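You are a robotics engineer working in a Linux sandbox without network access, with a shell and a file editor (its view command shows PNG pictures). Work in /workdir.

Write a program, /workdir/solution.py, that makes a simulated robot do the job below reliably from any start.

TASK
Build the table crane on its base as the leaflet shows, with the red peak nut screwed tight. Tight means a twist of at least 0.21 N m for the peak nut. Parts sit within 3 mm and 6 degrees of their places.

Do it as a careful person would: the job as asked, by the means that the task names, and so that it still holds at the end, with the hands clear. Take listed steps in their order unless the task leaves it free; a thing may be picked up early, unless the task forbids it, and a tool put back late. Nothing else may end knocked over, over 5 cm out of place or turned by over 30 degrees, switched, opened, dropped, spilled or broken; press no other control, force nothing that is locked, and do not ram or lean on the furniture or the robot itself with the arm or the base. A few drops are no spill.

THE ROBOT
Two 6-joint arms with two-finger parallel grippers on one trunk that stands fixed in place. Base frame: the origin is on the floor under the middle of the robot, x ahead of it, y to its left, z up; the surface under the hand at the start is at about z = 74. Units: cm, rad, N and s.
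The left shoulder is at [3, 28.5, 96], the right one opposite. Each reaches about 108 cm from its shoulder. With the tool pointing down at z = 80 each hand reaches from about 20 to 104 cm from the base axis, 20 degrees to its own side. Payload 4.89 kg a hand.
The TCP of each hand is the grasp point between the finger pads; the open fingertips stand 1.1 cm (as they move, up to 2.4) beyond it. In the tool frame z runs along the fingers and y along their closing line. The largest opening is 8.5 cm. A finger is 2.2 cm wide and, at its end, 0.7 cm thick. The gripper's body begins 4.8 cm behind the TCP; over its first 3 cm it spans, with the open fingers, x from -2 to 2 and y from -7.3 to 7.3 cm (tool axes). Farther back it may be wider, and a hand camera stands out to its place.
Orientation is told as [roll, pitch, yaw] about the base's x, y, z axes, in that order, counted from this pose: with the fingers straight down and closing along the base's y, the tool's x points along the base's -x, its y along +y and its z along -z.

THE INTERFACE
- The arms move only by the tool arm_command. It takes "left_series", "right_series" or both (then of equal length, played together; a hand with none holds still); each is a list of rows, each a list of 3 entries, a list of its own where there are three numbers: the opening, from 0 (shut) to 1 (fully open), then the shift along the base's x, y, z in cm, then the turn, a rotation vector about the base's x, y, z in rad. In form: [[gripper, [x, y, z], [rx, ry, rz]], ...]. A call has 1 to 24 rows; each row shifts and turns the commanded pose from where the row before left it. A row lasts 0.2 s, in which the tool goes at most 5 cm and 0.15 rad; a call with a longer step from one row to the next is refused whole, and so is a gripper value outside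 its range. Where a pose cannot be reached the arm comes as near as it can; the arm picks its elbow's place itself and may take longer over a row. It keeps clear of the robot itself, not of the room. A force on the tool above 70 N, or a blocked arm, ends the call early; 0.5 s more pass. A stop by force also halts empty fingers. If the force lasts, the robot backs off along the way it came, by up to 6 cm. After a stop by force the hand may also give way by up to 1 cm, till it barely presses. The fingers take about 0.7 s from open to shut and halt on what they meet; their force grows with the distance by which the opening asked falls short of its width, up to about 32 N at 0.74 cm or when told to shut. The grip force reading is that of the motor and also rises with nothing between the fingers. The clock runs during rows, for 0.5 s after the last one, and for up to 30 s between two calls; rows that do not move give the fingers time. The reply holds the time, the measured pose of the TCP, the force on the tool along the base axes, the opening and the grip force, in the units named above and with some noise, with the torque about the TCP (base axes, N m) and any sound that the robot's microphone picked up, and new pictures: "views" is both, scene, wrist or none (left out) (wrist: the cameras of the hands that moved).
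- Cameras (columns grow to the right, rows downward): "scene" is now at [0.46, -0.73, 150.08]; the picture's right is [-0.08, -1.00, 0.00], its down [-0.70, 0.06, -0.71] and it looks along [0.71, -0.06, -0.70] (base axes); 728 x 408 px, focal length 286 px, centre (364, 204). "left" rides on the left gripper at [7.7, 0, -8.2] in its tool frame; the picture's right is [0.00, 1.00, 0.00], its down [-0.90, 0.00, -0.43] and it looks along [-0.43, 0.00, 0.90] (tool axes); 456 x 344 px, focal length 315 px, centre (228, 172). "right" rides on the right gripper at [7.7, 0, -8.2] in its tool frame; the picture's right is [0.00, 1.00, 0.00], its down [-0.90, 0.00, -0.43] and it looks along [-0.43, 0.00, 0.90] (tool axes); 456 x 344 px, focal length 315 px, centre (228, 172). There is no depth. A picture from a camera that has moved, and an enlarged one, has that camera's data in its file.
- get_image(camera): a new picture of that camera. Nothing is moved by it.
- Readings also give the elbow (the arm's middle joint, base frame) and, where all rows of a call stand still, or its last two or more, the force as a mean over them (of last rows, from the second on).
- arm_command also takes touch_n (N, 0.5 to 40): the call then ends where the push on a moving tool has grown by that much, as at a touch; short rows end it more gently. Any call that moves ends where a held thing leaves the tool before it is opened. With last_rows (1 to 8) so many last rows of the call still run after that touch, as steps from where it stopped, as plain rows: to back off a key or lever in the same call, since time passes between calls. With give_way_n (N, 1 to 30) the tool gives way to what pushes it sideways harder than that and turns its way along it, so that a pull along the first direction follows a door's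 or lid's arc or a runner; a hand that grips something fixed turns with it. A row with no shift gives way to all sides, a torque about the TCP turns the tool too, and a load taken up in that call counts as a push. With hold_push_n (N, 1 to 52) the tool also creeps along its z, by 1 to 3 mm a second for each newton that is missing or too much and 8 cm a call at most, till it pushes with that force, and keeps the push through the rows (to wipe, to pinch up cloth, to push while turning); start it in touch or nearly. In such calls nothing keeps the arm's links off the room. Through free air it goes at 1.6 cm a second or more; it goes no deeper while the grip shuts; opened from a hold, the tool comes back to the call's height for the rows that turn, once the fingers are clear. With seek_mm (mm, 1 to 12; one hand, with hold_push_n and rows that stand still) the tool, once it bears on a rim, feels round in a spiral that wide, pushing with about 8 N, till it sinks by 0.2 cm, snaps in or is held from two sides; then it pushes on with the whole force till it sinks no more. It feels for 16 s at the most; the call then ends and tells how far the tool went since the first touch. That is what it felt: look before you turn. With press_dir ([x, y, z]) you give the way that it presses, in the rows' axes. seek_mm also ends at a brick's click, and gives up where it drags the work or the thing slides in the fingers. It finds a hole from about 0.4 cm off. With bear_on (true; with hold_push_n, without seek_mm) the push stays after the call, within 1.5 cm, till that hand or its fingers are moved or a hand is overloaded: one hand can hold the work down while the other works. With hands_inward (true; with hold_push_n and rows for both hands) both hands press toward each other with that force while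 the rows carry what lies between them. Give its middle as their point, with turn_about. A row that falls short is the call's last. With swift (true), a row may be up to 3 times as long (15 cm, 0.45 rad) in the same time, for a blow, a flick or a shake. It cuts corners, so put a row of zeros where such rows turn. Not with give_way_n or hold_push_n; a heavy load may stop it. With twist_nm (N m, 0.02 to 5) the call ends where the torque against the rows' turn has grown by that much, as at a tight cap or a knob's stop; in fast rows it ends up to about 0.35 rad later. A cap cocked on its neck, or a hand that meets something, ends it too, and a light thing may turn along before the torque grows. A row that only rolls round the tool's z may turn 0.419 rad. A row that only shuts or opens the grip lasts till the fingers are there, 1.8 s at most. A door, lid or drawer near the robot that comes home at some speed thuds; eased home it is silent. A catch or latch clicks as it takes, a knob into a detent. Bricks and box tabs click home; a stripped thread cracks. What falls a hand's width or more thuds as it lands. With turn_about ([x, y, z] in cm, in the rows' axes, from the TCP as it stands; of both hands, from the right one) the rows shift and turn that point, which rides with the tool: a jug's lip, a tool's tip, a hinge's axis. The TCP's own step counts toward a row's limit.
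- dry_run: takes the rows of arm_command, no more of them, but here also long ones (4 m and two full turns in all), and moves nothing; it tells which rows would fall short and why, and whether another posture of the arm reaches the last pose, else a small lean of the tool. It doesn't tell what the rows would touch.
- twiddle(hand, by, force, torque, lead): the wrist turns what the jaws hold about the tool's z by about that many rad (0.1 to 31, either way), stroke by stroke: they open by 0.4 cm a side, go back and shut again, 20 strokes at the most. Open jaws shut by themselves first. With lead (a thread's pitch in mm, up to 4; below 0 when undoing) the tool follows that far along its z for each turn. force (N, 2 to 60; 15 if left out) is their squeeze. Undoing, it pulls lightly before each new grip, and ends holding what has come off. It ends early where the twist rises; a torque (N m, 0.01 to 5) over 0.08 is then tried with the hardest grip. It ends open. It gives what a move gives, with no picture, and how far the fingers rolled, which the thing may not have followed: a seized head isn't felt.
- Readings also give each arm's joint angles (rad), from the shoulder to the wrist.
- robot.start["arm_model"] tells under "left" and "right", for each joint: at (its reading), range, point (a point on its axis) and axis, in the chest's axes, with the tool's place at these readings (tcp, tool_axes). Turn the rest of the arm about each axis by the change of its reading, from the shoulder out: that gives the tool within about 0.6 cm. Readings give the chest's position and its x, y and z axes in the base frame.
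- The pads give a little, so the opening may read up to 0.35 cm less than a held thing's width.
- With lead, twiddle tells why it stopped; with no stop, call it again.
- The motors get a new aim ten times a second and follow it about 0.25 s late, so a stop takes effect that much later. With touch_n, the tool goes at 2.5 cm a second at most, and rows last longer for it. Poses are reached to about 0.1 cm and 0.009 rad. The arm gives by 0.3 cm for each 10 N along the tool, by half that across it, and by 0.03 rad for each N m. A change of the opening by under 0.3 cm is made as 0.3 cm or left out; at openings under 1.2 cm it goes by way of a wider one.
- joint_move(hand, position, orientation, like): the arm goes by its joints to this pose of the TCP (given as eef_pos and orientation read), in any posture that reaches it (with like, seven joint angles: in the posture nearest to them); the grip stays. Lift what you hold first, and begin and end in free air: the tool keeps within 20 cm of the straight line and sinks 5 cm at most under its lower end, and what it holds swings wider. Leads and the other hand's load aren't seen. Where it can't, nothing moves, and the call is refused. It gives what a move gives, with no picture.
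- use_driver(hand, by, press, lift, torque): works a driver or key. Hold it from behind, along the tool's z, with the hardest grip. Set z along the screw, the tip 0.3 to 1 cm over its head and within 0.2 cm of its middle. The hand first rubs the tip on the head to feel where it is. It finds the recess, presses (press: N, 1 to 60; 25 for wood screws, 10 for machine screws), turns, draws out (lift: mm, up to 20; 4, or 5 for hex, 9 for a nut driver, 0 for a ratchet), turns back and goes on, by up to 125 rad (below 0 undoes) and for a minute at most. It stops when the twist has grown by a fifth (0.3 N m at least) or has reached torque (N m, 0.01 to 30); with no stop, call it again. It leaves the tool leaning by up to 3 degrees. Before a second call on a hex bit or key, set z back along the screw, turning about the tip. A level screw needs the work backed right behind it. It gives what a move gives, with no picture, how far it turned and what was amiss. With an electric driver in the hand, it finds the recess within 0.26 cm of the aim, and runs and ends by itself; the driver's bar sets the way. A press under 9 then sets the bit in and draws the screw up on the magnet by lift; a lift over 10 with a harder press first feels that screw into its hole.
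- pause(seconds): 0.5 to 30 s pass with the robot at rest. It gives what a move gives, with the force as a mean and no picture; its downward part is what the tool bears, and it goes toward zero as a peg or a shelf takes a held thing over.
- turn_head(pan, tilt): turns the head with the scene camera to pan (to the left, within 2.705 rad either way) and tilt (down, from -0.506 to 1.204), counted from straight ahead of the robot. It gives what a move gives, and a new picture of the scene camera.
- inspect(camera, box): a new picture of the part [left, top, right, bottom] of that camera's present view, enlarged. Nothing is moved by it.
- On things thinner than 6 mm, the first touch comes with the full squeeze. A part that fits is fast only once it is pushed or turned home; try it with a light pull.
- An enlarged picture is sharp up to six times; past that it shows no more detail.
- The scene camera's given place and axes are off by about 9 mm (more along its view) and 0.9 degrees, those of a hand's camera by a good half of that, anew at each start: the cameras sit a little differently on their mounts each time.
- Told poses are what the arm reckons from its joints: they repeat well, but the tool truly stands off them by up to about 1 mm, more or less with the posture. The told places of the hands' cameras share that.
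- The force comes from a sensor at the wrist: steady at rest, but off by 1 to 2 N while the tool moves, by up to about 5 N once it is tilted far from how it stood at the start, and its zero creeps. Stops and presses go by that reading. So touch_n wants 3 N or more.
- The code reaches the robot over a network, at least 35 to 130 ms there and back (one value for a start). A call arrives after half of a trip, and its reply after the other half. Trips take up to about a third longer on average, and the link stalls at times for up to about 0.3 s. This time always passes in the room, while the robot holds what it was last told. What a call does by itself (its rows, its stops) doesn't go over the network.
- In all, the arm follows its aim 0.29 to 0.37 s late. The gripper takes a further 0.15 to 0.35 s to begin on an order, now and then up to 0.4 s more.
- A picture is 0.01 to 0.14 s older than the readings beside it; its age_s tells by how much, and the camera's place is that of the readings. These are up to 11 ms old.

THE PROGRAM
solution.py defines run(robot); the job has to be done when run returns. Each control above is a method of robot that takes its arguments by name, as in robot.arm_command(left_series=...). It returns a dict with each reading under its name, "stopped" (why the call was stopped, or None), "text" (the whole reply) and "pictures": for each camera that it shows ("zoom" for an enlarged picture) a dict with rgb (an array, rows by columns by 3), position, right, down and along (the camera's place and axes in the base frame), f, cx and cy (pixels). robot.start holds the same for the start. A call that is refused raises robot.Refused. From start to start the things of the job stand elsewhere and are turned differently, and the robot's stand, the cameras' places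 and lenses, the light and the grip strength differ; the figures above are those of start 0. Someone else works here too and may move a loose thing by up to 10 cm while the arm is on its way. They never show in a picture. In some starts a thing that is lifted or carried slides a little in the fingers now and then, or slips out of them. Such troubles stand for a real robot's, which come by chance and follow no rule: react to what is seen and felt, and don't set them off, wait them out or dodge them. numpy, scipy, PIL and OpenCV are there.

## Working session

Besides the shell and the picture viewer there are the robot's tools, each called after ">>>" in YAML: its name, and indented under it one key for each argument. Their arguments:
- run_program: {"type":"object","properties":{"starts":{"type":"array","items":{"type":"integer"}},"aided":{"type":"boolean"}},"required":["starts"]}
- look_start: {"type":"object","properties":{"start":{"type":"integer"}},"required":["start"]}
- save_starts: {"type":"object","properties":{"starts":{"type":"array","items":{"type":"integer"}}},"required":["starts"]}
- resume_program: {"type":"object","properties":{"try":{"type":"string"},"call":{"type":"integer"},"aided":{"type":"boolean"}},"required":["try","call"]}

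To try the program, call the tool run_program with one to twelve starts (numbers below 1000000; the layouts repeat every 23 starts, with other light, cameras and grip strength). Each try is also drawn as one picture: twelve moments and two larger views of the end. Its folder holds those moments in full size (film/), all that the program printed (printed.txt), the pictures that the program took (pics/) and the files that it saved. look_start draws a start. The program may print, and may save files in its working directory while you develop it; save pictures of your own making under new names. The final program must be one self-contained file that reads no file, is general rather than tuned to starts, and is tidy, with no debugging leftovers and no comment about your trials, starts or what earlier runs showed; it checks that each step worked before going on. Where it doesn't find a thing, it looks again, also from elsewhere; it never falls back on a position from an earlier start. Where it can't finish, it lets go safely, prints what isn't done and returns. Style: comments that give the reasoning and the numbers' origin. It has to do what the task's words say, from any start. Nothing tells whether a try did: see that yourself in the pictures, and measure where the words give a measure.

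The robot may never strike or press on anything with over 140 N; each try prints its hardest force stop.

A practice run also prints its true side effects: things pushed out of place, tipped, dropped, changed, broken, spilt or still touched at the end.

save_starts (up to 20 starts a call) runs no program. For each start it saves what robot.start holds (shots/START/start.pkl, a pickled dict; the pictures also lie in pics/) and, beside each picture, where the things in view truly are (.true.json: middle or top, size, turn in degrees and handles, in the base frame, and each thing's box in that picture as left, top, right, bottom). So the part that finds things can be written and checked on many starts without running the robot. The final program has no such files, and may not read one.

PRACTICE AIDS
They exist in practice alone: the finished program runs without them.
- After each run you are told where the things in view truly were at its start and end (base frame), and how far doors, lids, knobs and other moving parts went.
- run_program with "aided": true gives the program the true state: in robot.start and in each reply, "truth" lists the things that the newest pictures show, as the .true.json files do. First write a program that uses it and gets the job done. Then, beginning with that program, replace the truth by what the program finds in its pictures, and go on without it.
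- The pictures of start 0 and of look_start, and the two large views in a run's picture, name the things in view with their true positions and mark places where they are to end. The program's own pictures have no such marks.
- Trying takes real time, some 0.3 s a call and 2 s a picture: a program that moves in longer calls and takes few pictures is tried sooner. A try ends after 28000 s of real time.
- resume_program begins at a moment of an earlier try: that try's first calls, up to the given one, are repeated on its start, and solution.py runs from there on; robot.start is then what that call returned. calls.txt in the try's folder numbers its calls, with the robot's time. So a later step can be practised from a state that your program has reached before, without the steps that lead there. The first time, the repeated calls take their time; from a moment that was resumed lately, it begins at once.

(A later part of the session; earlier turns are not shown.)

```bash
cd /workdir; echo; grep -n "" runs/017_start6/notes.txt | sed -n '95,260p' | cut -c1-170
```

```text
95:118   269  521 above [0.04 -0.10 1.97]
96:119   273  533 push stopped in row 19 (right hand): the force on the [0.05 0.08 -0.01] [0.20 0.60 1.00]
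97:122   277  541 built mast 0.89 0.35 [0.01 0.03 0.00] [0.09 -0.00 -0.04]
98:122   277  541 seated mast 0.95 1.00 [-0.01 -0.07 -0.02] [0.01 -0.47 -0.23]
99:122   277  541 move right mast True 0.05 10.00 10.00 
100:124   280  547 refit mast 0.95 [0.14 0.01]
101:125   284  551 at pick None [-0.00 -0.02 -0.02]
102:126   286  555 gap 4.38 4.40
103:128   290  566 in hand mast 0.91 [-0.02 0.01 -0.03] [-0.08 0.28 0.10] 4.38
104:128   290  566 built mast 0.83 0.62 [0.09 0.01 -0.01] [0.10 -0.02 -0.87]
105:130   292  572 in hand mast 0.93 [-0.01 0.00 0.00] [-0.01 0.12 0.09] 4.38
106:130   292  572 built mast 0.81 1.15 [-0.00 0.00 -0.01] [0.04 0.07 0.09]
107:131   294  575 above [0.01 -0.03 1.91]
108:132   298  590 push None [0.13 -0.04 0.02] [0.10 -0.40 9.40]
109:135   302  600 built mast 0.90 0.35 [-0.02 -0.00 0.02] [-0.15 0.23 0.66]
110:135   302  600 seated mast 0.93 1.00 [-0.02 0.00 -0.00] [-0.13 -0.71 -0.82]
111:135   302  600 move right deck True 0.04 0.00 0.00 
112:137   306  606 refit deck 0.78 [0.09 0.01]
113:138   310  611 at pick None [0.01 0.03 0.00]
114:139   312  614 gap 5.39 5.36
115:141   316  625 in hand deck 0.74 [0.01 0.01 0.09] [-0.15 -0.25 0.01] 5.39
116:141   316  625 built mast 0.93 0.54 [-0.09 0.06 -0.00] [0.19 -0.03 0.01]
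117:143   318  631 in hand deck 0.72 [0.00 -0.00 -0.02] [-0.14 -0.06 -0.01] 5.39
118:143   318  631 built mast 0.95 1.03 [-0.00 0.03 -0.01] [0.47 0.05 0.40]
119:144   320  634 above [-0.01 0.00 1.91]
120:145   325  646 push None [-0.04 -0.01 -0.02] [1.40 0.90 7.50]
121:148   328  655 built mast 0.90 0.32 [-0.01 -0.02 0.01] [-0.38 -0.00 0.58]
122:148   328  655 seated deck 0.84 1.00 [0.02 -0.01 -0.02] [-0.02 -0.07 -0.64]
123:148   328  655 move right jib True 1.01 30.00 30.00 
124:150   332  662 refit jib 0.91 [0.15 0.01]
125:151   336  666 at pick None [0.03 -0.03 -0.07]
126:152   338  669 gap 3.01 3.00
127:154   343  681 in hand jib 0.90 [-0.02 -0.01 -0.04] [-0.37 -0.13 0.07] 3.01
128:154   343  681 built deck 0.63 0.57 [-0.01 -0.03 -0.02] [0.11 -0.24 -0.01]
129:156   345  687 in hand jib 0.89 [-0.00 -0.00 -0.00] [-0.05 0.01 0.06] 3.01
130:156   345  688 built deck 0.63 1.11 [-0.00 0.00 -0.01] [0.03 0.04 -0.01]
131:157   348  691 above [0.02 0.02 3.92]
132:159   355  710 push None [-0.02 -0.01 -0.01] [-1.00 0.20 7.50]
133:162   359  722 built deck 0.79 0.73 [-0.03 -0.00 -0.02] [-0.04 -0.06 0.20]
134:162   359  722 seated jib 0.80 0.63 [0.11 -0.01 0.12] [-0.11 -1.16 -0.21]
135:162   359  727 move left nut False 3.03 40.00 61.16 
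136:165   372  745 refit nut 0.27 [0.04 0.00]
137:165   372  745 refit nut 0.15 [0.19 0.01]
138:165   372  745 refit nut 0.71 [1.11 0.13]
139:165   372  745 refit hook 0.85 [0.26 0.03]
140:166   376  749 at pick None [-0.06 0.06 0.02]
141:167   377  752 gap 2.76 2.78
142:170   385  768 in hand nut 0.81 [-0.02 0.08 0.23] [2.06 -0.24 -1.76] 2.76
143:172   390  777 down stopped in row 15 (left hand): the force on the  [-0.06 -0.00 -0.04]
144:175   394  782 refit nut 0.86 [0.13 0.03]
145:175   394  784 move left nut True 0.02 0.00 0.30 
146:177   397  791 refit nut 0.93 [0.06 0.01]
147:178   401  796 at pick None [-0.07 -0.01 -0.05]
148:179   402  799 gap 2.76 2.78
149:181   406  808 in hand nut 0.82 [-0.00 0.00 -0.11] [0.08 -0.04 -0.00] 2.76
150:181   406  808 built jib 0.88 0.25 [0.03 0.08 -0.00] [-0.11 0.04 0.08]
151:183   408  813 in hand nut 0.83 [-0.00 -0.00 -0.00] [0.12 -0.04 0.00] 2.76
152:183   408  813 built jib 0.87 0.51 [0.00 -0.02 -0.00] [-0.09 -0.04 -0.04]
153:184   410  816 above [-0.04 -0.04 1.68]
154:185   413  825 push stopped in row 11 (left hand): the force on the  [0.02 -0.02 0.70] [-0.20 0.30 1.00]
155:189   446  935 built nut 0.84 1.00 [-0.25 -0.12 -0.06] [0.11 -0.10 -1.24]
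156:189   446  935 twiddle None 9.01 0.51 [0.04 0.09 -0.01] [-0.08 -0.28 2.85]
157:192   489 1059 built nut 0.84 1.00 [0.02 -0.02 0.05] [0.11 -0.11 1.34]
158:192   489 1059 twiddle None 9.01 0.38 [-0.01 0.04 -0.03] [-0.08 -0.08 2.77]
159:195   530 1185 built nut 0.79 1.00 [0.02 -0.04 -0.01] [0.19 -0.09 0.26]
160:195   530 1185 twiddle None 9.01 0.19 [0.06 0.03 -0.01] [-0.09 -0.01 2.74]
161:198   572 1343 built nut 0.78 1.00 [0.05 0.05 -0.05] [0.15 0.01 -3.74]
162:198   572 1343 twiddle None 9.01 -0.04 [0.00 0.06 -0.02] [0.04 -0.07 2.93]
163:201   599 1437 built nut 0.78 1.00 [0.04 0.06 -0.09] [0.01 0.14 0.52]
164:201   599 1437 twiddle the twist at the wrist rose to the torque asked  2.32 -0.09 [0.15 0.09 -0.03] [-0.08 0.04 2.74]
165:206   606 1447 built base 0.79 0.73 [0.03 -0.02 0.02] [0.01 0.03 -0.09]
166:206   606 1447 built slab 0.81 1.63 [-0.02 0.00 0.00] [-0.09 0.10 0.13]
167:206   606 1447 built slab 0.86 0.57 [0.07 -0.00 0.00] [-0.01 0.01 -0.40]
168:206   606 1447 built mast 0.95 0.30 [-0.03 -0.13 -0.02] [0.01 0.07 0.92]
169:206   606 1447 built mast 0.85 0.29 [-0.11 -0.13 -0.01] [0.02 -0.33 -1.00]
170:206   606 1447 built mast 0.93 0.16 [-0.02 -0.18 -0.01] [-0.29 -0.04 -0.86]
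171:206   606 1447 built deck 0.77 0.95 [-0.02 0.03 0.03] [-0.14 0.36 -3.23]
172:206   606 1447 built jib 0.92 1.38 [-0.23 -0.11 -0.05] [-0.07 0.89 -3.87]
173:206   606 1448 built nut 0.79 2.00 [-0.04 0.04 -0.11] [-0.05 -0.12 0.06]
174:206   606 1448 twist -5.30 [-0.02 -0.07 20.13] [-0.33 -0.25 -5.30]
175:208   609 1452 built jib 0.94 0.54 [-0.00 0.02 -0.00] [0.26 0.03 0.15]
176:209   612 1455 at pick None [0.02 0.02 0.07]
177:211   616 1473 turned None
178:217   624 1487 built base 0.80 0.72 [-0.03 0.04 -0.00] [-0.02 0.01 -0.12]
179:217   624 1487 built slab 0.88 1.53 [0.00 0.00 0.01] [0.09 -0.01 0.11]
180:217   624 1487 built slab 0.86 0.54 [0.02 0.01 0.00] [0.01 -0.00 -0.16]
181:217   624 1487 built mast 0.97 0.31 [-0.01 0.02 0.00] [0.03 -0.02 0.50]
182:217   624 1487 built mast 0.83 0.40 [-0.01 -0.04 0.00] [-0.01 0.01 0.81]
183:217   624 1487 built mast 0.89 0.28 [0.04 -0.23 -0.01] [-0.29 -0.08 -3.22]
184:217   624 1487 built deck 0.77 0.98 [-0.06 -0.06 -0.01] [0.13 -0.27 0.60]
185:217   624 1488 built jib 0.91 1.45 [0.01 -0.05 -0.01] [0.10 0.10 -0.05]
186:217   624 1488 built nut 0.80 2.00 [0.05 -0.00 0.08] [0.03 -0.12 0.37]
187:217   624 1488 twist 0.10 [-0.00 -0.10 20.12] [0.04 -0.14 0.10]
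188:217   624 1488 move left winch True 0.11 0.00 0.00 
189:219   628 1495 refit winch 0.89 [0.12 0.01]
190:220   632 1500 at pick None [-0.01 -0.05 -0.03]
191:221   633 1502 gap 2.59 2.60
192:223   638 1514 in hand winch 0.83 [0.00 -0.02 0.03] [0.01 -0.03 -0.13] 2.59
193:223   638 1514 built jib 0.83 0.31 [-0.00 0.04 -0.03] [-0.37 -0.02 0.00]
194:225   639 1517 in hand winch 0.85 [0.00 -0.00 0.01] [0.05 -0.03 -0.01] 2.59
195:225   639 1518 built jib 0.78 0.63 [0.00 0.00 -0.01] [0.19 0.03 -0.04]
196:226   641 1521 above [0.06 -0.03 1.48]
197:228   644 1529 ease 0.45 None [-0.02 -0.06 0.51] 0.73 0.74 0.02 0.30
198:232   649 1543 built jib 0.83 0.45 [-0.02 0.02 -0.00] [0.20 0.07 -0.02]
199:232   649 1543 seated winch 0.79 0.88 [0.08 -0.02 0.10] [0.06 0.03 -0.31]
200:232   649 1544 move right cab True 0.18 0.00 0.00 
201:235   656 1556 refit cab 0.90 [0.03 0.01]
202:236   660 1562 at pick None [0.00 -0.06 0.12]
203:237   661 1565 gap 3.01 3.00
204:240   670 1585 in hand cab 0.83 [-0.00 -0.00 0.21] [0.03 0.15 -0.07] 3.01
205:240   670 1585 built deck 0.83 0.27 [0.06 -0.01 -0.01] [0.12 0.15 -1.26]
206:242   672 1591 in hand cab 0.82 [-0.00 0.01 0.00] [0.00 0.12 -0.03] 3.01
207:242   672 1591 built deck 0.84 0.51 [-0.01 0.00 -0.00] [0.10 -0.03 -0.00]
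208:243   673 1594 above [0.06 -0.02 1.62]
209:245   676 1605 ease 0.45 None [-0.05 0.03 0.52] 0.83 0.86 0.05 0.20
210:249   681 1622 built deck 0.91 0.30 [0.01 -0.02 0.02] [-0.48 0.01 -0.16]
211:249   681 1622 seated cab 0.90 1.00 [0.04 -0.09 0.07] [0.28 0.00 0.17]
212:249   681 1623 move right hook True 1.24 60.00 19.09 
213:252   691 1637 refit hook 0.95 [0.18 0.03]
214:253   695 1641 at pick None [-0.03 0.03 0.03]
215:254   696 1643 gap 2.34 2.40
216:257   704 1663 in hand hook 0.86 [0.04 0.03 0.02] [0.02 -0.05 -0.03] 2.34
217:257   704 1663 built jib 0.94 0.41 [-0.02 -0.09 0.01] [-0.24 0.34 -0.07]
218:259   705 1668 in hand hook 0.84 [0.00 0.01 0.00] [0.04 -0.03 -0.06] 2.34
219:259   705 1668 built jib 0.94 0.85 [0.02 0.00 -0.01] [-0.02 -0.09 0.03]
220:260   707 1671 above [-0.03 0.06 5.72]
221:262   712 1680 ease 3.30 None [-0.01 0.01 3.34] 0.95 0.94 0.01 0.65
222:264   717 1694 ease 0.45 None [-0.06 -0.01 0.42] 0.95 0.61 0.19 0.75
223:267   720 1704 in hand hook 0.85 [0.00 0.00 0.00] [0.01 -0.05 -0.01] 2.34
224:267   720 1704 built jib 0.94 0.42 [-0.05 -0.02 0.01] [-0.06 0.01 -0.05]
225:269   722 1708 in hand hook 0.85 [-0.00 0.00 -0.00] [0.03 -0.03 -0.04] 2.34
226:269   722 1708 built jib 0.94 0.85 [0.00 0.02 0.01] [0.10 -0.01 -0.04]
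227:270   724 1710 above [-0.03 0.01 5.70]
228:272   728 1718 ease 3.30 None [-0.05 -0.03 3.36] 0.95 0.95 0.04 0.67
229:274   733 1733 ease 0.45 None [-0.06 -0.00 0.43] 0.95 0.57 0.15 0.73
230:277   737 1743 in hand hook 0.85 [0.00 0.00 -0.00] [0.00 -0.06 0.00] 2.34
231:277   737 1743 built jib 0.93 0.42 [-0.03 0.03 -0.00] [-0.03 0.11 -0.13]
232:279   739 1747 in hand hook 0.84 [0.00 -0.00 0.00] [-0.01 -0.02 0.02] 2.34
233:279   739 1747 built jib 0.95 0.88 [0.01 0.01 -0.01] [0.09 -0.05 0.02]
234:280   740 1751 above [0.06 0.01 5.66]
235:282   745 1763 ease 3.30 None [0.03 -0.02 3.31] 0.95 0.94 0.02 0.72
236:284   750 1785 ease 0.45 None [0.01 -0.03 0.56] 0.95 0.66 0.04 0.74
237:287   753 1794 in hand hook 0.86 [-0.00 0.00 -0.00] [0.03 -0.04 -0.05] 2.34
238:287   753 1794 built jib 0.94 0.42 [-0.01 0.00 -0.01] [-0.03 -0.03 -0.16]
239:289   755 1798 in hand hook 0.82 [-0.00 0.00 -0.00] [0.01 -0.03 -0.01] 2.34
240:289   755 1798 built jib 0.94 0.87 [-0.03 0.00 -0.02] [0.02 0.01 0.00]
241:290   757 1801 above [-0.05 0.07 5.68]
242:292   761 1810 ease 3.30 None [-0.02 0.06 3.37] 0.95 0.95 0.01 0.63
243:294   766 1825 ease 0.45 None [-0.03 0.02 0.44] 0.95 0.93 0.44 0.57
244:297   770 1834 in hand hook 0.86 [0.00 -0.00 0.00] [-0.01 -0.03 0.03] 2.34
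245:297   770 1834 built jib 0.93 0.43 [0.04 -0.04 0.00] [-0.01 -0.08 -0.10]
246:299   772 1838 in hand hook 0.86 [0.00 -0.01 0.00] [-0.03 -0.01 0.06] 2.34
247:299   772 1838 built jib 0.94 0.88 [-0.01 0.01 -0.01] [-0.07 0.01 0.07]
248:300   773 1842 above [0.03 -0.03 5.67]
249:302   778 1850 ease 3.30 None [-0.01 -0.04 3.42] 0.95 0.96 0.04 0.60
250:304   783 1867 ease 0.45 None [-0.04 -0.04 0.43] 0.95 0.58 0.38 0.60
251:307   786 1878 in hand hook 0.86 [-0.00 0.01 -0.00] [0.05 -0.03 -0.07] 2.34
252:307   786 1878 built jib 0.94 0.41 [-0.02 -0.03 0.01] [-0.00 0.11 -0.19]
253:309   788 1882 in hand hook 0.85 [0.00 -0.01 0.00] [-0.05 0.01 0.08] 2.34
254:309   788 1882 built jib 0.92 0.86 [0.11 0.03 0.00] [0.21 -0.24 -0.01]
255:310   790 1884 above [-0.06 0.08 5.71]
256:312   794 1892 ease 3.30 None [-0.04 0.04 3.37] 0.95 0.95 0.02 0.70
257:314   799 1907 ease 0.45 None [-0.06 0.03 0.38] 0.95 0.94 0.44 0.55
258:315   802 1912 !! Step 13: the hook does not go in.
259:317   806 1922 in hand hook 0.92 [-0.04 -0.02 0.09] [-0.11 0.01 0.16] 2.34
260:318   810 1930 down stopped in row 14 (right hand): the force on the [0.03 -0.03 -0.11]
```

```bash
cd /workdir && cat runs/017_start1/notes.txt | cut -c1-170 | sed -n '100,300p'; cat runs/017_start1/printed.txt | tail -60
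```

```text
130   293  557 seated mast 0.89 1.00 [0.01 0.06 0.09] [1.01 0.03 0.37]
130   293  558 move right mast True 0.00 0.00 0.00 
132   298  564 refit mast 0.93 [0.07 0.00]
133   301  568 at pick None [-0.06 -0.00 0.00]
134   303  572 gap 4.35 4.40
136   307  584 in hand mast 0.85 [0.00 0.01 0.01] [0.14 -0.04 -0.38] 4.35
136   307  584 built mast 0.92 0.65 [0.01 -0.11 0.03] [-0.24 0.04 0.18]
138   309  590 in hand mast 0.88 [0.00 0.00 -0.00] [0.04 -0.03 -0.13] 4.35
138   309  590 built mast 0.93 1.06 [0.00 -0.06 -0.00] [-0.46 -0.01 -0.26]
139   311  593 above [0.03 0.06 1.95]
140   315  608 push stopped in row 19 (right hand): the force on the [0.00 0.03 -0.02] [0.10 -0.70 1.90]
143   318  615 built mast 0.94 0.34 [-0.03 -0.01 -0.01] [0.68 -0.04 -0.30]
143   318  615 seated mast 0.93 1.00 [-0.03 0.00 -0.02] [-0.53 0.06 -0.09]
143   318  616 move right mast True 0.01 0.00 0.00 
145   322  621 refit mast 0.89 [0.05 0.00]
146   325  625 at pick None [-0.01 -0.05 -0.01]
147   327  630 gap 4.35 4.40
149   331  641 in hand mast 0.86 [0.00 0.00 0.02] [-0.27 0.04 0.17] 4.35
149   331  641 built mast 0.89 0.64 [0.09 0.05 0.01] [-0.19 -0.09 0.18]
151   333  648 in hand mast 0.89 [0.00 0.00 -0.00] [-0.23 0.02 0.02] 4.35
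151   333  648 built mast 0.86 1.04 [-0.01 -0.01 -0.01] [-0.18 0.06 0.14]
152   335  651 above [0.00 -0.02 1.93]
153   339  666 push stopped in row 19 (right hand): the force on the [0.06 -0.01 -0.04] [0.40 -0.60 1.70]
156   343  672 built mast 0.85 0.35 [0.01 0.01 -0.00] [0.64 -0.01 0.18]
156   343  672 seated mast 0.92 1.00 [-0.00 -0.01 -0.02] [-0.58 0.12 -0.48]
156   343  672 move right deck True 0.17 0.00 0.00 
158   348  679 refit deck 0.86 [0.12 0.00]
159   351  683 at pick None [0.03 -0.02 -0.01]
160   353  687 gap 5.35 5.36
163   360  702 in hand deck 0.77 [0.01 -0.01 0.05] [-0.01 -0.17 0.13] 5.35
163   360  702 built mast 0.86 0.63 [0.04 0.06 0.00] [-0.32 -0.17 0.15]
165   362  708 in hand deck 0.75 [0.01 0.01 -0.01] [0.12 -0.01 -0.02] 5.35
165   362  708 built mast 0.86 0.63 [0.00 0.00 -0.00] [0.01 -0.01 0.01]
166   364  710 above [0.06 -0.00 1.90]
167   369  721 push None [0.06 0.01 -0.08] [-0.50 -0.50 7.90]
170   372  728 built mast 0.00 0.00 [0.00 -0.00 0.00] [0.31 0.18 0.00]
170   372  728 seated deck 0.83 1.00 [-0.01 0.10 -0.02] [0.96 0.12 0.28]
170   372  729 move right jib True 2.01 0.00 10.00 
172   377  736 refit jib 0.92 [0.08 0.01]
173   381  741 at pick None [0.04 0.01 0.04]
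174   382  744 gap 3.20 3.00
177   391  761 in hand jib 0.84 [0.05 -0.13 0.28] [-4.44 -1.33 0.44] 3.20
177   391  761 built deck 0.77 0.47 [0.05 -0.06 -0.01] [0.14 -0.11 1.15]
179   393  766 in hand jib 0.89 [-0.04 -0.14 0.00] [-5.20 1.41 -0.45] 3.20
179   393  766 built deck 0.78 0.82 [-0.02 0.00 0.01] [0.16 -0.01 -1.18]
179   393  766 !! Step 9: as the jib sits in the fingers, the hand has no room at its place.
181   399  777 in hand jib 0.94 [-0.00 -0.02 0.00] [-0.32 0.02 -0.00] 3.20
182   404  784 down stopped in row 14 (right hand): the force on the [-0.08 0.01 -0.01]
185   407  791 refit jib 0.88 [0.04 0.01]
193   420  813 move right jib True 0.32 0.00 0.57 
196   429  825 refit jib 0.93 [0.06 0.01]
197   432  829 at pick None [-0.09 0.03 -0.05]
198   434  832 gap 3.00 3.00
200   438  843 in hand jib 0.84 [0.01 -0.00 -0.01] [0.12 -0.17 -0.03] 3.00
200   438  843 built deck 0.80 0.46 [-0.06 -0.01 -0.02] [0.06 -0.09 -0.09]
202   440  848 in hand jib 0.84 [0.00 -0.00 0.00] [0.06 -0.08 -0.05] 3.00
202   440  848 built deck 0.80 0.94 [0.00 0.01 0.01] [0.19 -0.17 -0.03]
203   442  851 above [0.08 0.05 3.87]
205   450  878 push None [0.10 0.00 -0.05] [-0.60 -0.70 5.10]
208   454  889 built deck 0.82 0.68 [-0.01 0.04 -0.01] [-0.17 0.40 -0.10]
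208   454  889 seated jib 0.88 0.69 [0.04 0.01 0.14] [-0.05 1.25 0.28]
208   454  891 move right nut False 1.80 40.00 60.60 
210   459  900 refit nut 0.30 [0.03 0.02]
210   459  900 refit nut 0.18 [0.19 0.00]
210   459  900 refit nut 0.70 [0.90 0.09]
211   463  904 at pick None [0.00 0.07 0.06]
212   464  907 gap 2.80 2.78
214   469  918 in hand nut 0.70 [0.03 0.01 0.03] [0.04 -0.01 -0.04] 2.80
215   473  925 down stopped in row 14 (right hand): the force on the [0.03 -0.06 0.02]
218   476  931 refit nut 0.75 [0.02 0.03]
218   476  931 refit nut 0.72 [0.03 0.04]
218   476  931 refit nut 0.70 [0.02 0.05]
218   476  931 move right nut True 0.06 0.00 0.14 
220   479  936 refit nut 0.90 [0.02 0.05]
221   482  940 at pick None [0.04 0.04 -0.07]
222   484  942 gap 2.80 2.78
224   488  952 in hand nut 0.83 [0.00 -0.02 -0.03] [-0.14 0.04 -0.01] 2.80
224   488  952 built jib 0.86 0.21 [-0.02 -0.03 0.03] [0.40 0.81 -0.07]
226   490  956 in hand nut 0.81 [0.00 0.00 -0.00] [-0.14 0.06 -0.01] 2.80
226   490  956 built jib 0.86 0.42 [-0.01 0.01 0.01] [0.19 0.12 0.03]
227   491  959 above [-0.00 -0.01 1.74]
228   494  967 push None [0.01 -0.01 0.53] [0.40 -0.20 3.70]
232   528 1083 built nut 0.78 1.00 [-0.13 -0.02 -0.11] [0.02 -0.11 -1.11]
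232   528 1083 twiddle None 9.01 0.46 [0.18 -0.04 0.00] [0.16 -0.19 2.73]
235   569 1207 built nut 0.79 1.00 [0.02 -0.03 -0.05] [-0.04 -0.00 -4.02]
235   569 1207 twiddle None 9.01 0.23 [0.11 -0.05 0.01] [0.03 0.02 2.56]
238   612 1359 built nut 0.76 1.00 [0.01 0.00 -0.01] [0.13 0.04 -3.87]
238   612 1359 twiddle None 9.01 0.04 [0.15 -0.05 0.01] [0.02 -0.00 2.57]
241   653 1528 built nut 0.76 1.00 [-0.01 0.00 -0.13] [0.11 -0.04 -0.13]
241   653 1528 twiddle None 9.01 -0.13 [0.13 0.02 0.02] [-0.03 -0.02 2.57]
244   672 1605 built nut 0.76 1.00 [-0.02 0.00 -0.11] [-0.11 -0.19 1.15]
244   672 1605 twiddle the twist at the wrist rose to the torque asked  1.83 -0.11 [0.09 -0.01 0.00] [0.02 -0.05 2.42]
249   678 1619 built base 0.70 0.61 [0.01 0.04 0.03] [0.01 0.00 -0.09]
249   678 1619 built slab 0.94 1.81 [-0.03 -0.03 0.00] [-0.14 -0.07 0.16]
249   678 1619 built slab 0.90 1.59 [-0.01 0.01 -0.00] [-0.10 0.12 -0.15]
249   678 1619 built mast 0.97 0.46 [-0.00 -0.04 -0.03] [-0.00 0.04 0.21]
249   678 1619 built mast 0.88 0.47 [-0.00 -0.09 -0.03] [-0.28 0.03 -3.35]
249   678 1619 built mast 0.88 0.13 [0.21 -0.18 -0.04] [0.31 0.17 6.57]
249   678 1619 built deck 0.77 0.88 [0.02 -0.07 -0.01] [-0.36 -0.04 -4.19]
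249   678 1619 built jib 0.88 1.82 [-0.00 -0.05 -0.19] [0.06 -2.07 -4.21]
249   678 1619 built nut 0.81 2.00 [0.03 0.02 -0.03] [-0.10 0.28 -0.91]
249   678 1619 twist -3.87 [0.02 -0.01 20.09] [0.54 0.14 -3.87]
251   682 1624 built jib 0.90 0.38 [-0.03 -0.02 -0.01] [-0.25 -0.17 -0.08]
252   685 1628 at pick None [0.02 -0.03 0.01]
254   688 1641 turned None
260   697 1658 built base 0.72 0.61 [0.01 -0.04 -0.00] [-0.00 0.00 0.10]
260   697 1658 built slab 0.97 1.80 [-0.01 -0.01 0.00] [-0.02 0.01 -0.06]
260   697 1658 built slab 0.90 1.57 [-0.00 -0.01 0.00] [0.01 0.01 -0.22]
260   697 1659 built mast 0.96 0.47 [0.00 -0.01 0.00] [0.01 0.02 -0.27]
260   697 1659 built mast 0.83 0.45 [-0.03 0.04 0.00] [0.01 0.02 1.50]
260   697 1659 built mast 0.83 0.11 [0.18 -0.03 -0.03] [0.31 0.16 7.08]
260   697 1659 built deck 0.75 0.86 [-0.00 0.04 0.00] [-0.01 0.04 0.25]
260   697 1659 built jib 0.87 1.79 [0.06 0.08 -0.02] [0.27 0.24 -0.18]
260   697 1659 built nut 0.81 2.00 [-0.00 -0.01 0.01] [-0.06 0.34 -0.90]
260   697 1659 twist -0.25 [0.05 0.05 20.06] [0.54 0.23 -0.26]
260   697 1660 move left winch True 0.28 10.00 10.00 
263   706 1673 refit winch 0.86 [0.05 0.00]
264   710 1678 at pick None [-0.04 0.05 0.05]
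265   711 1680 gap 2.60 2.60
268   718 1694 in hand winch 0.85 [0.02 0.01 0.10] [-0.05 0.01 0.02] 2.60
268   718 1694 built jib 0.90 0.39 [0.04 0.01 -0.02] [-0.49 -0.53 -0.01]
270   720 1697 in hand winch 0.85 [0.00 0.01 0.01] [0.02 0.02 0.06] 2.60
270   720 1697 built jib 0.90 0.80 [-0.01 -0.00 0.01] [0.05 -0.00 -0.02]
271   721 1700 above [-0.02 0.05 1.45]
273   724 1708 ease 0.45 None [-0.03 -0.06 0.51] 0.89 0.89 0.03 0.40
277   729 1720 built jib 0.93 0.60 [-0.05 -0.04 0.01] [-0.82 0.44 0.11]
277   729 1720 seated winch 0.71 0.82 [-0.05 -0.12 0.11] [-1.68 -0.46 -0.30]
277   729 1721 move right cab True 1.16 0.00 0.00 
280   739 1736 refit cab 0.91 [0.04 0.01]
281   743 1741 at pick None [0.03 -0.03 -0.07]
282   744 1742 gap 3.00 3.00
285   751 1756 in hand cab 0.82 [0.00 0.02 0.06] [-0.02 0.03 -0.01] 3.00
285   751 1756 built deck 0.79 0.28 [0.04 -0.00 -0.01] [0.10 -0.05 -0.24]
287   753 1760 in hand cab 0.82 [0.00 -0.00 -0.00] [-0.01 0.02 -0.01] 3.00
287   753 1760 built deck 0.78 0.51 [-0.01 0.01 -0.01] [0.07 -0.03 0.03]
288   754 1763 above [-0.08 0.09 1.68]
290   757 1774 ease 0.45 None [0.05 -0.01 0.46] 0.84 0.84 0.03 0.33
294   762 1788 built deck 0.85 0.28 [0.02 -0.00 0.01] [-0.16 0.05 -0.22]
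294   762 1788 seated cab 0.90 1.00 [0.03 -0.09 0.10] [-0.36 -0.17 0.19]
294   762 1788 move right hook True 1.13 30.00 49.66 
296   767 1797 refit hook 0.94 [0.06 0.01]
297   770 1802 at pick None [-0.04 0.01 -0.01]
298   772 1803 gap 2.35 2.40
301   780 1822 in hand hook 0.89 [0.01 0.01 0.02] [0.01 0.04 0.00] 2.35
301   780 1822 built jib 0.88 0.23 [0.06 -0.00 0.00] [0.47 0.02 0.07]
303   782 1826 in hand hook 0.89 [-0.00 0.00 0.00] [0.03 0.03 -0.02] 2.35
303   782 1826 built jib 0.86 0.46 [-0.02 0.05 -0.01] [-0.19 -0.16 -0.11]
304   784 1829 above [-0.05 0.04 5.66]
306   788 1836 ease 3.30 None [-0.02 0.05 3.33] 0.84 0.80 0.01 0.23
308   793 1846 ease 0.45 None [-0.03 0.02 0.38] 0.84 0.71 0.02 0.22
312   798 1859 built jib 0.64 0.11 [0.01 0.04 -0.00] [0.40 0.02 -0.01]
312   798 1859 seated hook 0.94 0.47 [-0.02 -0.00 0.07] [0.02 0.46 -0.52]
312   798 1859 move left counterweight True 0.21 0.00 0.00 
315   806 1871 refit counterweight 0.87 [0.05 0.02]
316   810 1876 at pick None [0.00 -0.01 0.01]
317   811 1879 gap 2.80 2.80
319   815 1887 in hand counterweight 0.91 [-0.00 0.01 0.02] [0.02 0.08 -0.06] 2.80
319   815 1887 built jib 0.89 0.35 [0.04 -0.01 -0.01] [0.36 -0.19 0.00]
321   816 1890 in hand counterweight 0.88 [-0.00 -0.01 -0.02] [-0.00 0.08 -0.03] 2.80
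321   816 1890 built jib 0.89 0.66 [0.01 0.01 0.00] [0.13 -0.15 0.09]
322   818 1892 above [-0.03 -0.03 1.55]
324   820 1901 ease 0.45 None [0.00 -0.04 0.50] 0.88 0.86 0.03 0.24
328   826 1916 built jib 0.90 0.38 [-0.01 -0.02 -0.00] [0.17 -0.03 -0.00]
328   826 1916 seated counterweight 0.84 0.76 [0.04 -0.01 -0.02] [-0.11 0.19 -0.25]
328   826 1917 move left counterweight True 0.51 0.00 0.00 
330   833 1927 refit counterweight 0.93 [0.06 0.03]
331   836 1932 at pick None [0.01 -0.01 -0.02]
332   838 1934 gap 2.80 2.80
335   845 1949 in hand counterweight 0.86 [-0.00 0.01 -0.03] [-0.01 0.11 0.00] 2.80
335   845 1949 built jib 0.89 0.31 [-0.02 -0.00 0.02] [-0.15 0.26 -0.08]
335   845 1949 !! Step 15: as the counterweight sits in the fingers, the hand has no room at its place.
337   849 1958 in hand counterweight 0.89 [-0.00 0.01 -0.00] [-0.05 0.05 0.05] 2.80
338   852 1965 down stopped in row 14 (left hand): the force on the  [-0.06 -0.04 0.03]
341   855 1972 refit counterweight 0.75 [0.03 0.01]
341   855 1972 refit counterweight 0.72 [0.03 0.01]
341   855 1972 refit counterweight 0.69 [0.03 0.01]
349   868 1994 move left counterweight True 0.43 10.00 9.45 
351   871 1999 refit counterweight 0.80 [0.02 0.01]
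352   875 2002 at pick None [-0.09 -0.03 -0.02]
353   876 2004 gap 2.80 2.80
356   884 2022 in hand counterweight 0.95 [-0.04 0.02 0.19] [0.05 0.11 -0.08] 2.80
356   884 2022 built jib 0.75 0.34 [-0.01 0.00 0.01] [0.37 -0.05 -0.04]
358   886 2026 in hand counterweight 0.87 [0.00 -0.02 -0.01] [0.05 0.01 -0.05] 2.80
358   886 2026 built jib 0.70 0.63 [0.00 -0.01 0.00] [0.46 0.10 -0.02]
359   888 2029 above [0.05 -0.03 1.51]
361   890 2044 ease 0.45 None [-0.02 0.02 0.52] 0.67 0.63 0.06 0.23
365   896 2072 built jib 0.66 0.29 [-0.07 -0.04 0.01] [-0.41 0.31 -0.37]
365   896 2072 seated counterweight 0.84 0.67 [-0.00 -0.00 -0.24] [-0.05 -0.10 -0.42]
369   903 2089 built base 0.69 0.55 [0.05 0.03 -0.00] [0.01 0.00 -0.02]
369   903 2089 built slab 0.83 0.78 [0.06 0.07 -0.01] [0.16 0.00 -0.41]
369   903 2090 built slab 0.92 1.70 [0.03 0.04 -0.01] [0.17 -0.17 0.12]
369   903 2090 built mast 0.97 0.60 [-0.06 0.08 -0.00] [-0.00 -0.05 0.35]
369   903 2090 built mast 0.88 0.60 [-0.22 -0.05 -0.00] [0.04 0.08 -2.04]
369   903 2090 built mast 0.70 0.12 [0.09 -0.13 -0.03] [0.29 0.15 -2.49]
369   903 2090 built deck 0.78 0.33 [-0.01 -0.05 0.00] [0.01 -0.06 -0.43]
369   903 2090 built jib 0.75 1.32 [0.03 -0.01 -0.02] [0.27 -0.29 0.07]
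369   903 2090 built nut 0.78 2.00 [-0.01 -0.00 -0.02] [0.11 0.15 2.48]
369   903 2090 built winch 0.64 1.61 [-0.00 0.07 0.03] [-1.69 0.19 0.65]
369   903 2090 built cab 0.89 2.00 [-0.15 -0.02 0.01] [-0.05 0.16 -0.17]
369   903 2090 built hook 0.88 0.71 [-0.01 -0.01 0.02] [-1.14 0.03 0.40]
369   903 2091 built counterweight 0.83 1.30 [-0.11 -0.03 0.03] [-0.53 -0.36 0.10]
69 160s Step 3: the slab has left the fingers.
113 258s Step 5: the mast is no longer where it was.
179 393s Step 9: as the jib sits in the fingers, the hand has no room at its place.
335 845s Step 15: as the counterweight sits in the fingers, the hand has no room at its place.
369 903s The crane is built and its nut is tight.
calls 370 t 909.1 cpu 102 real 2103 MB 381
```

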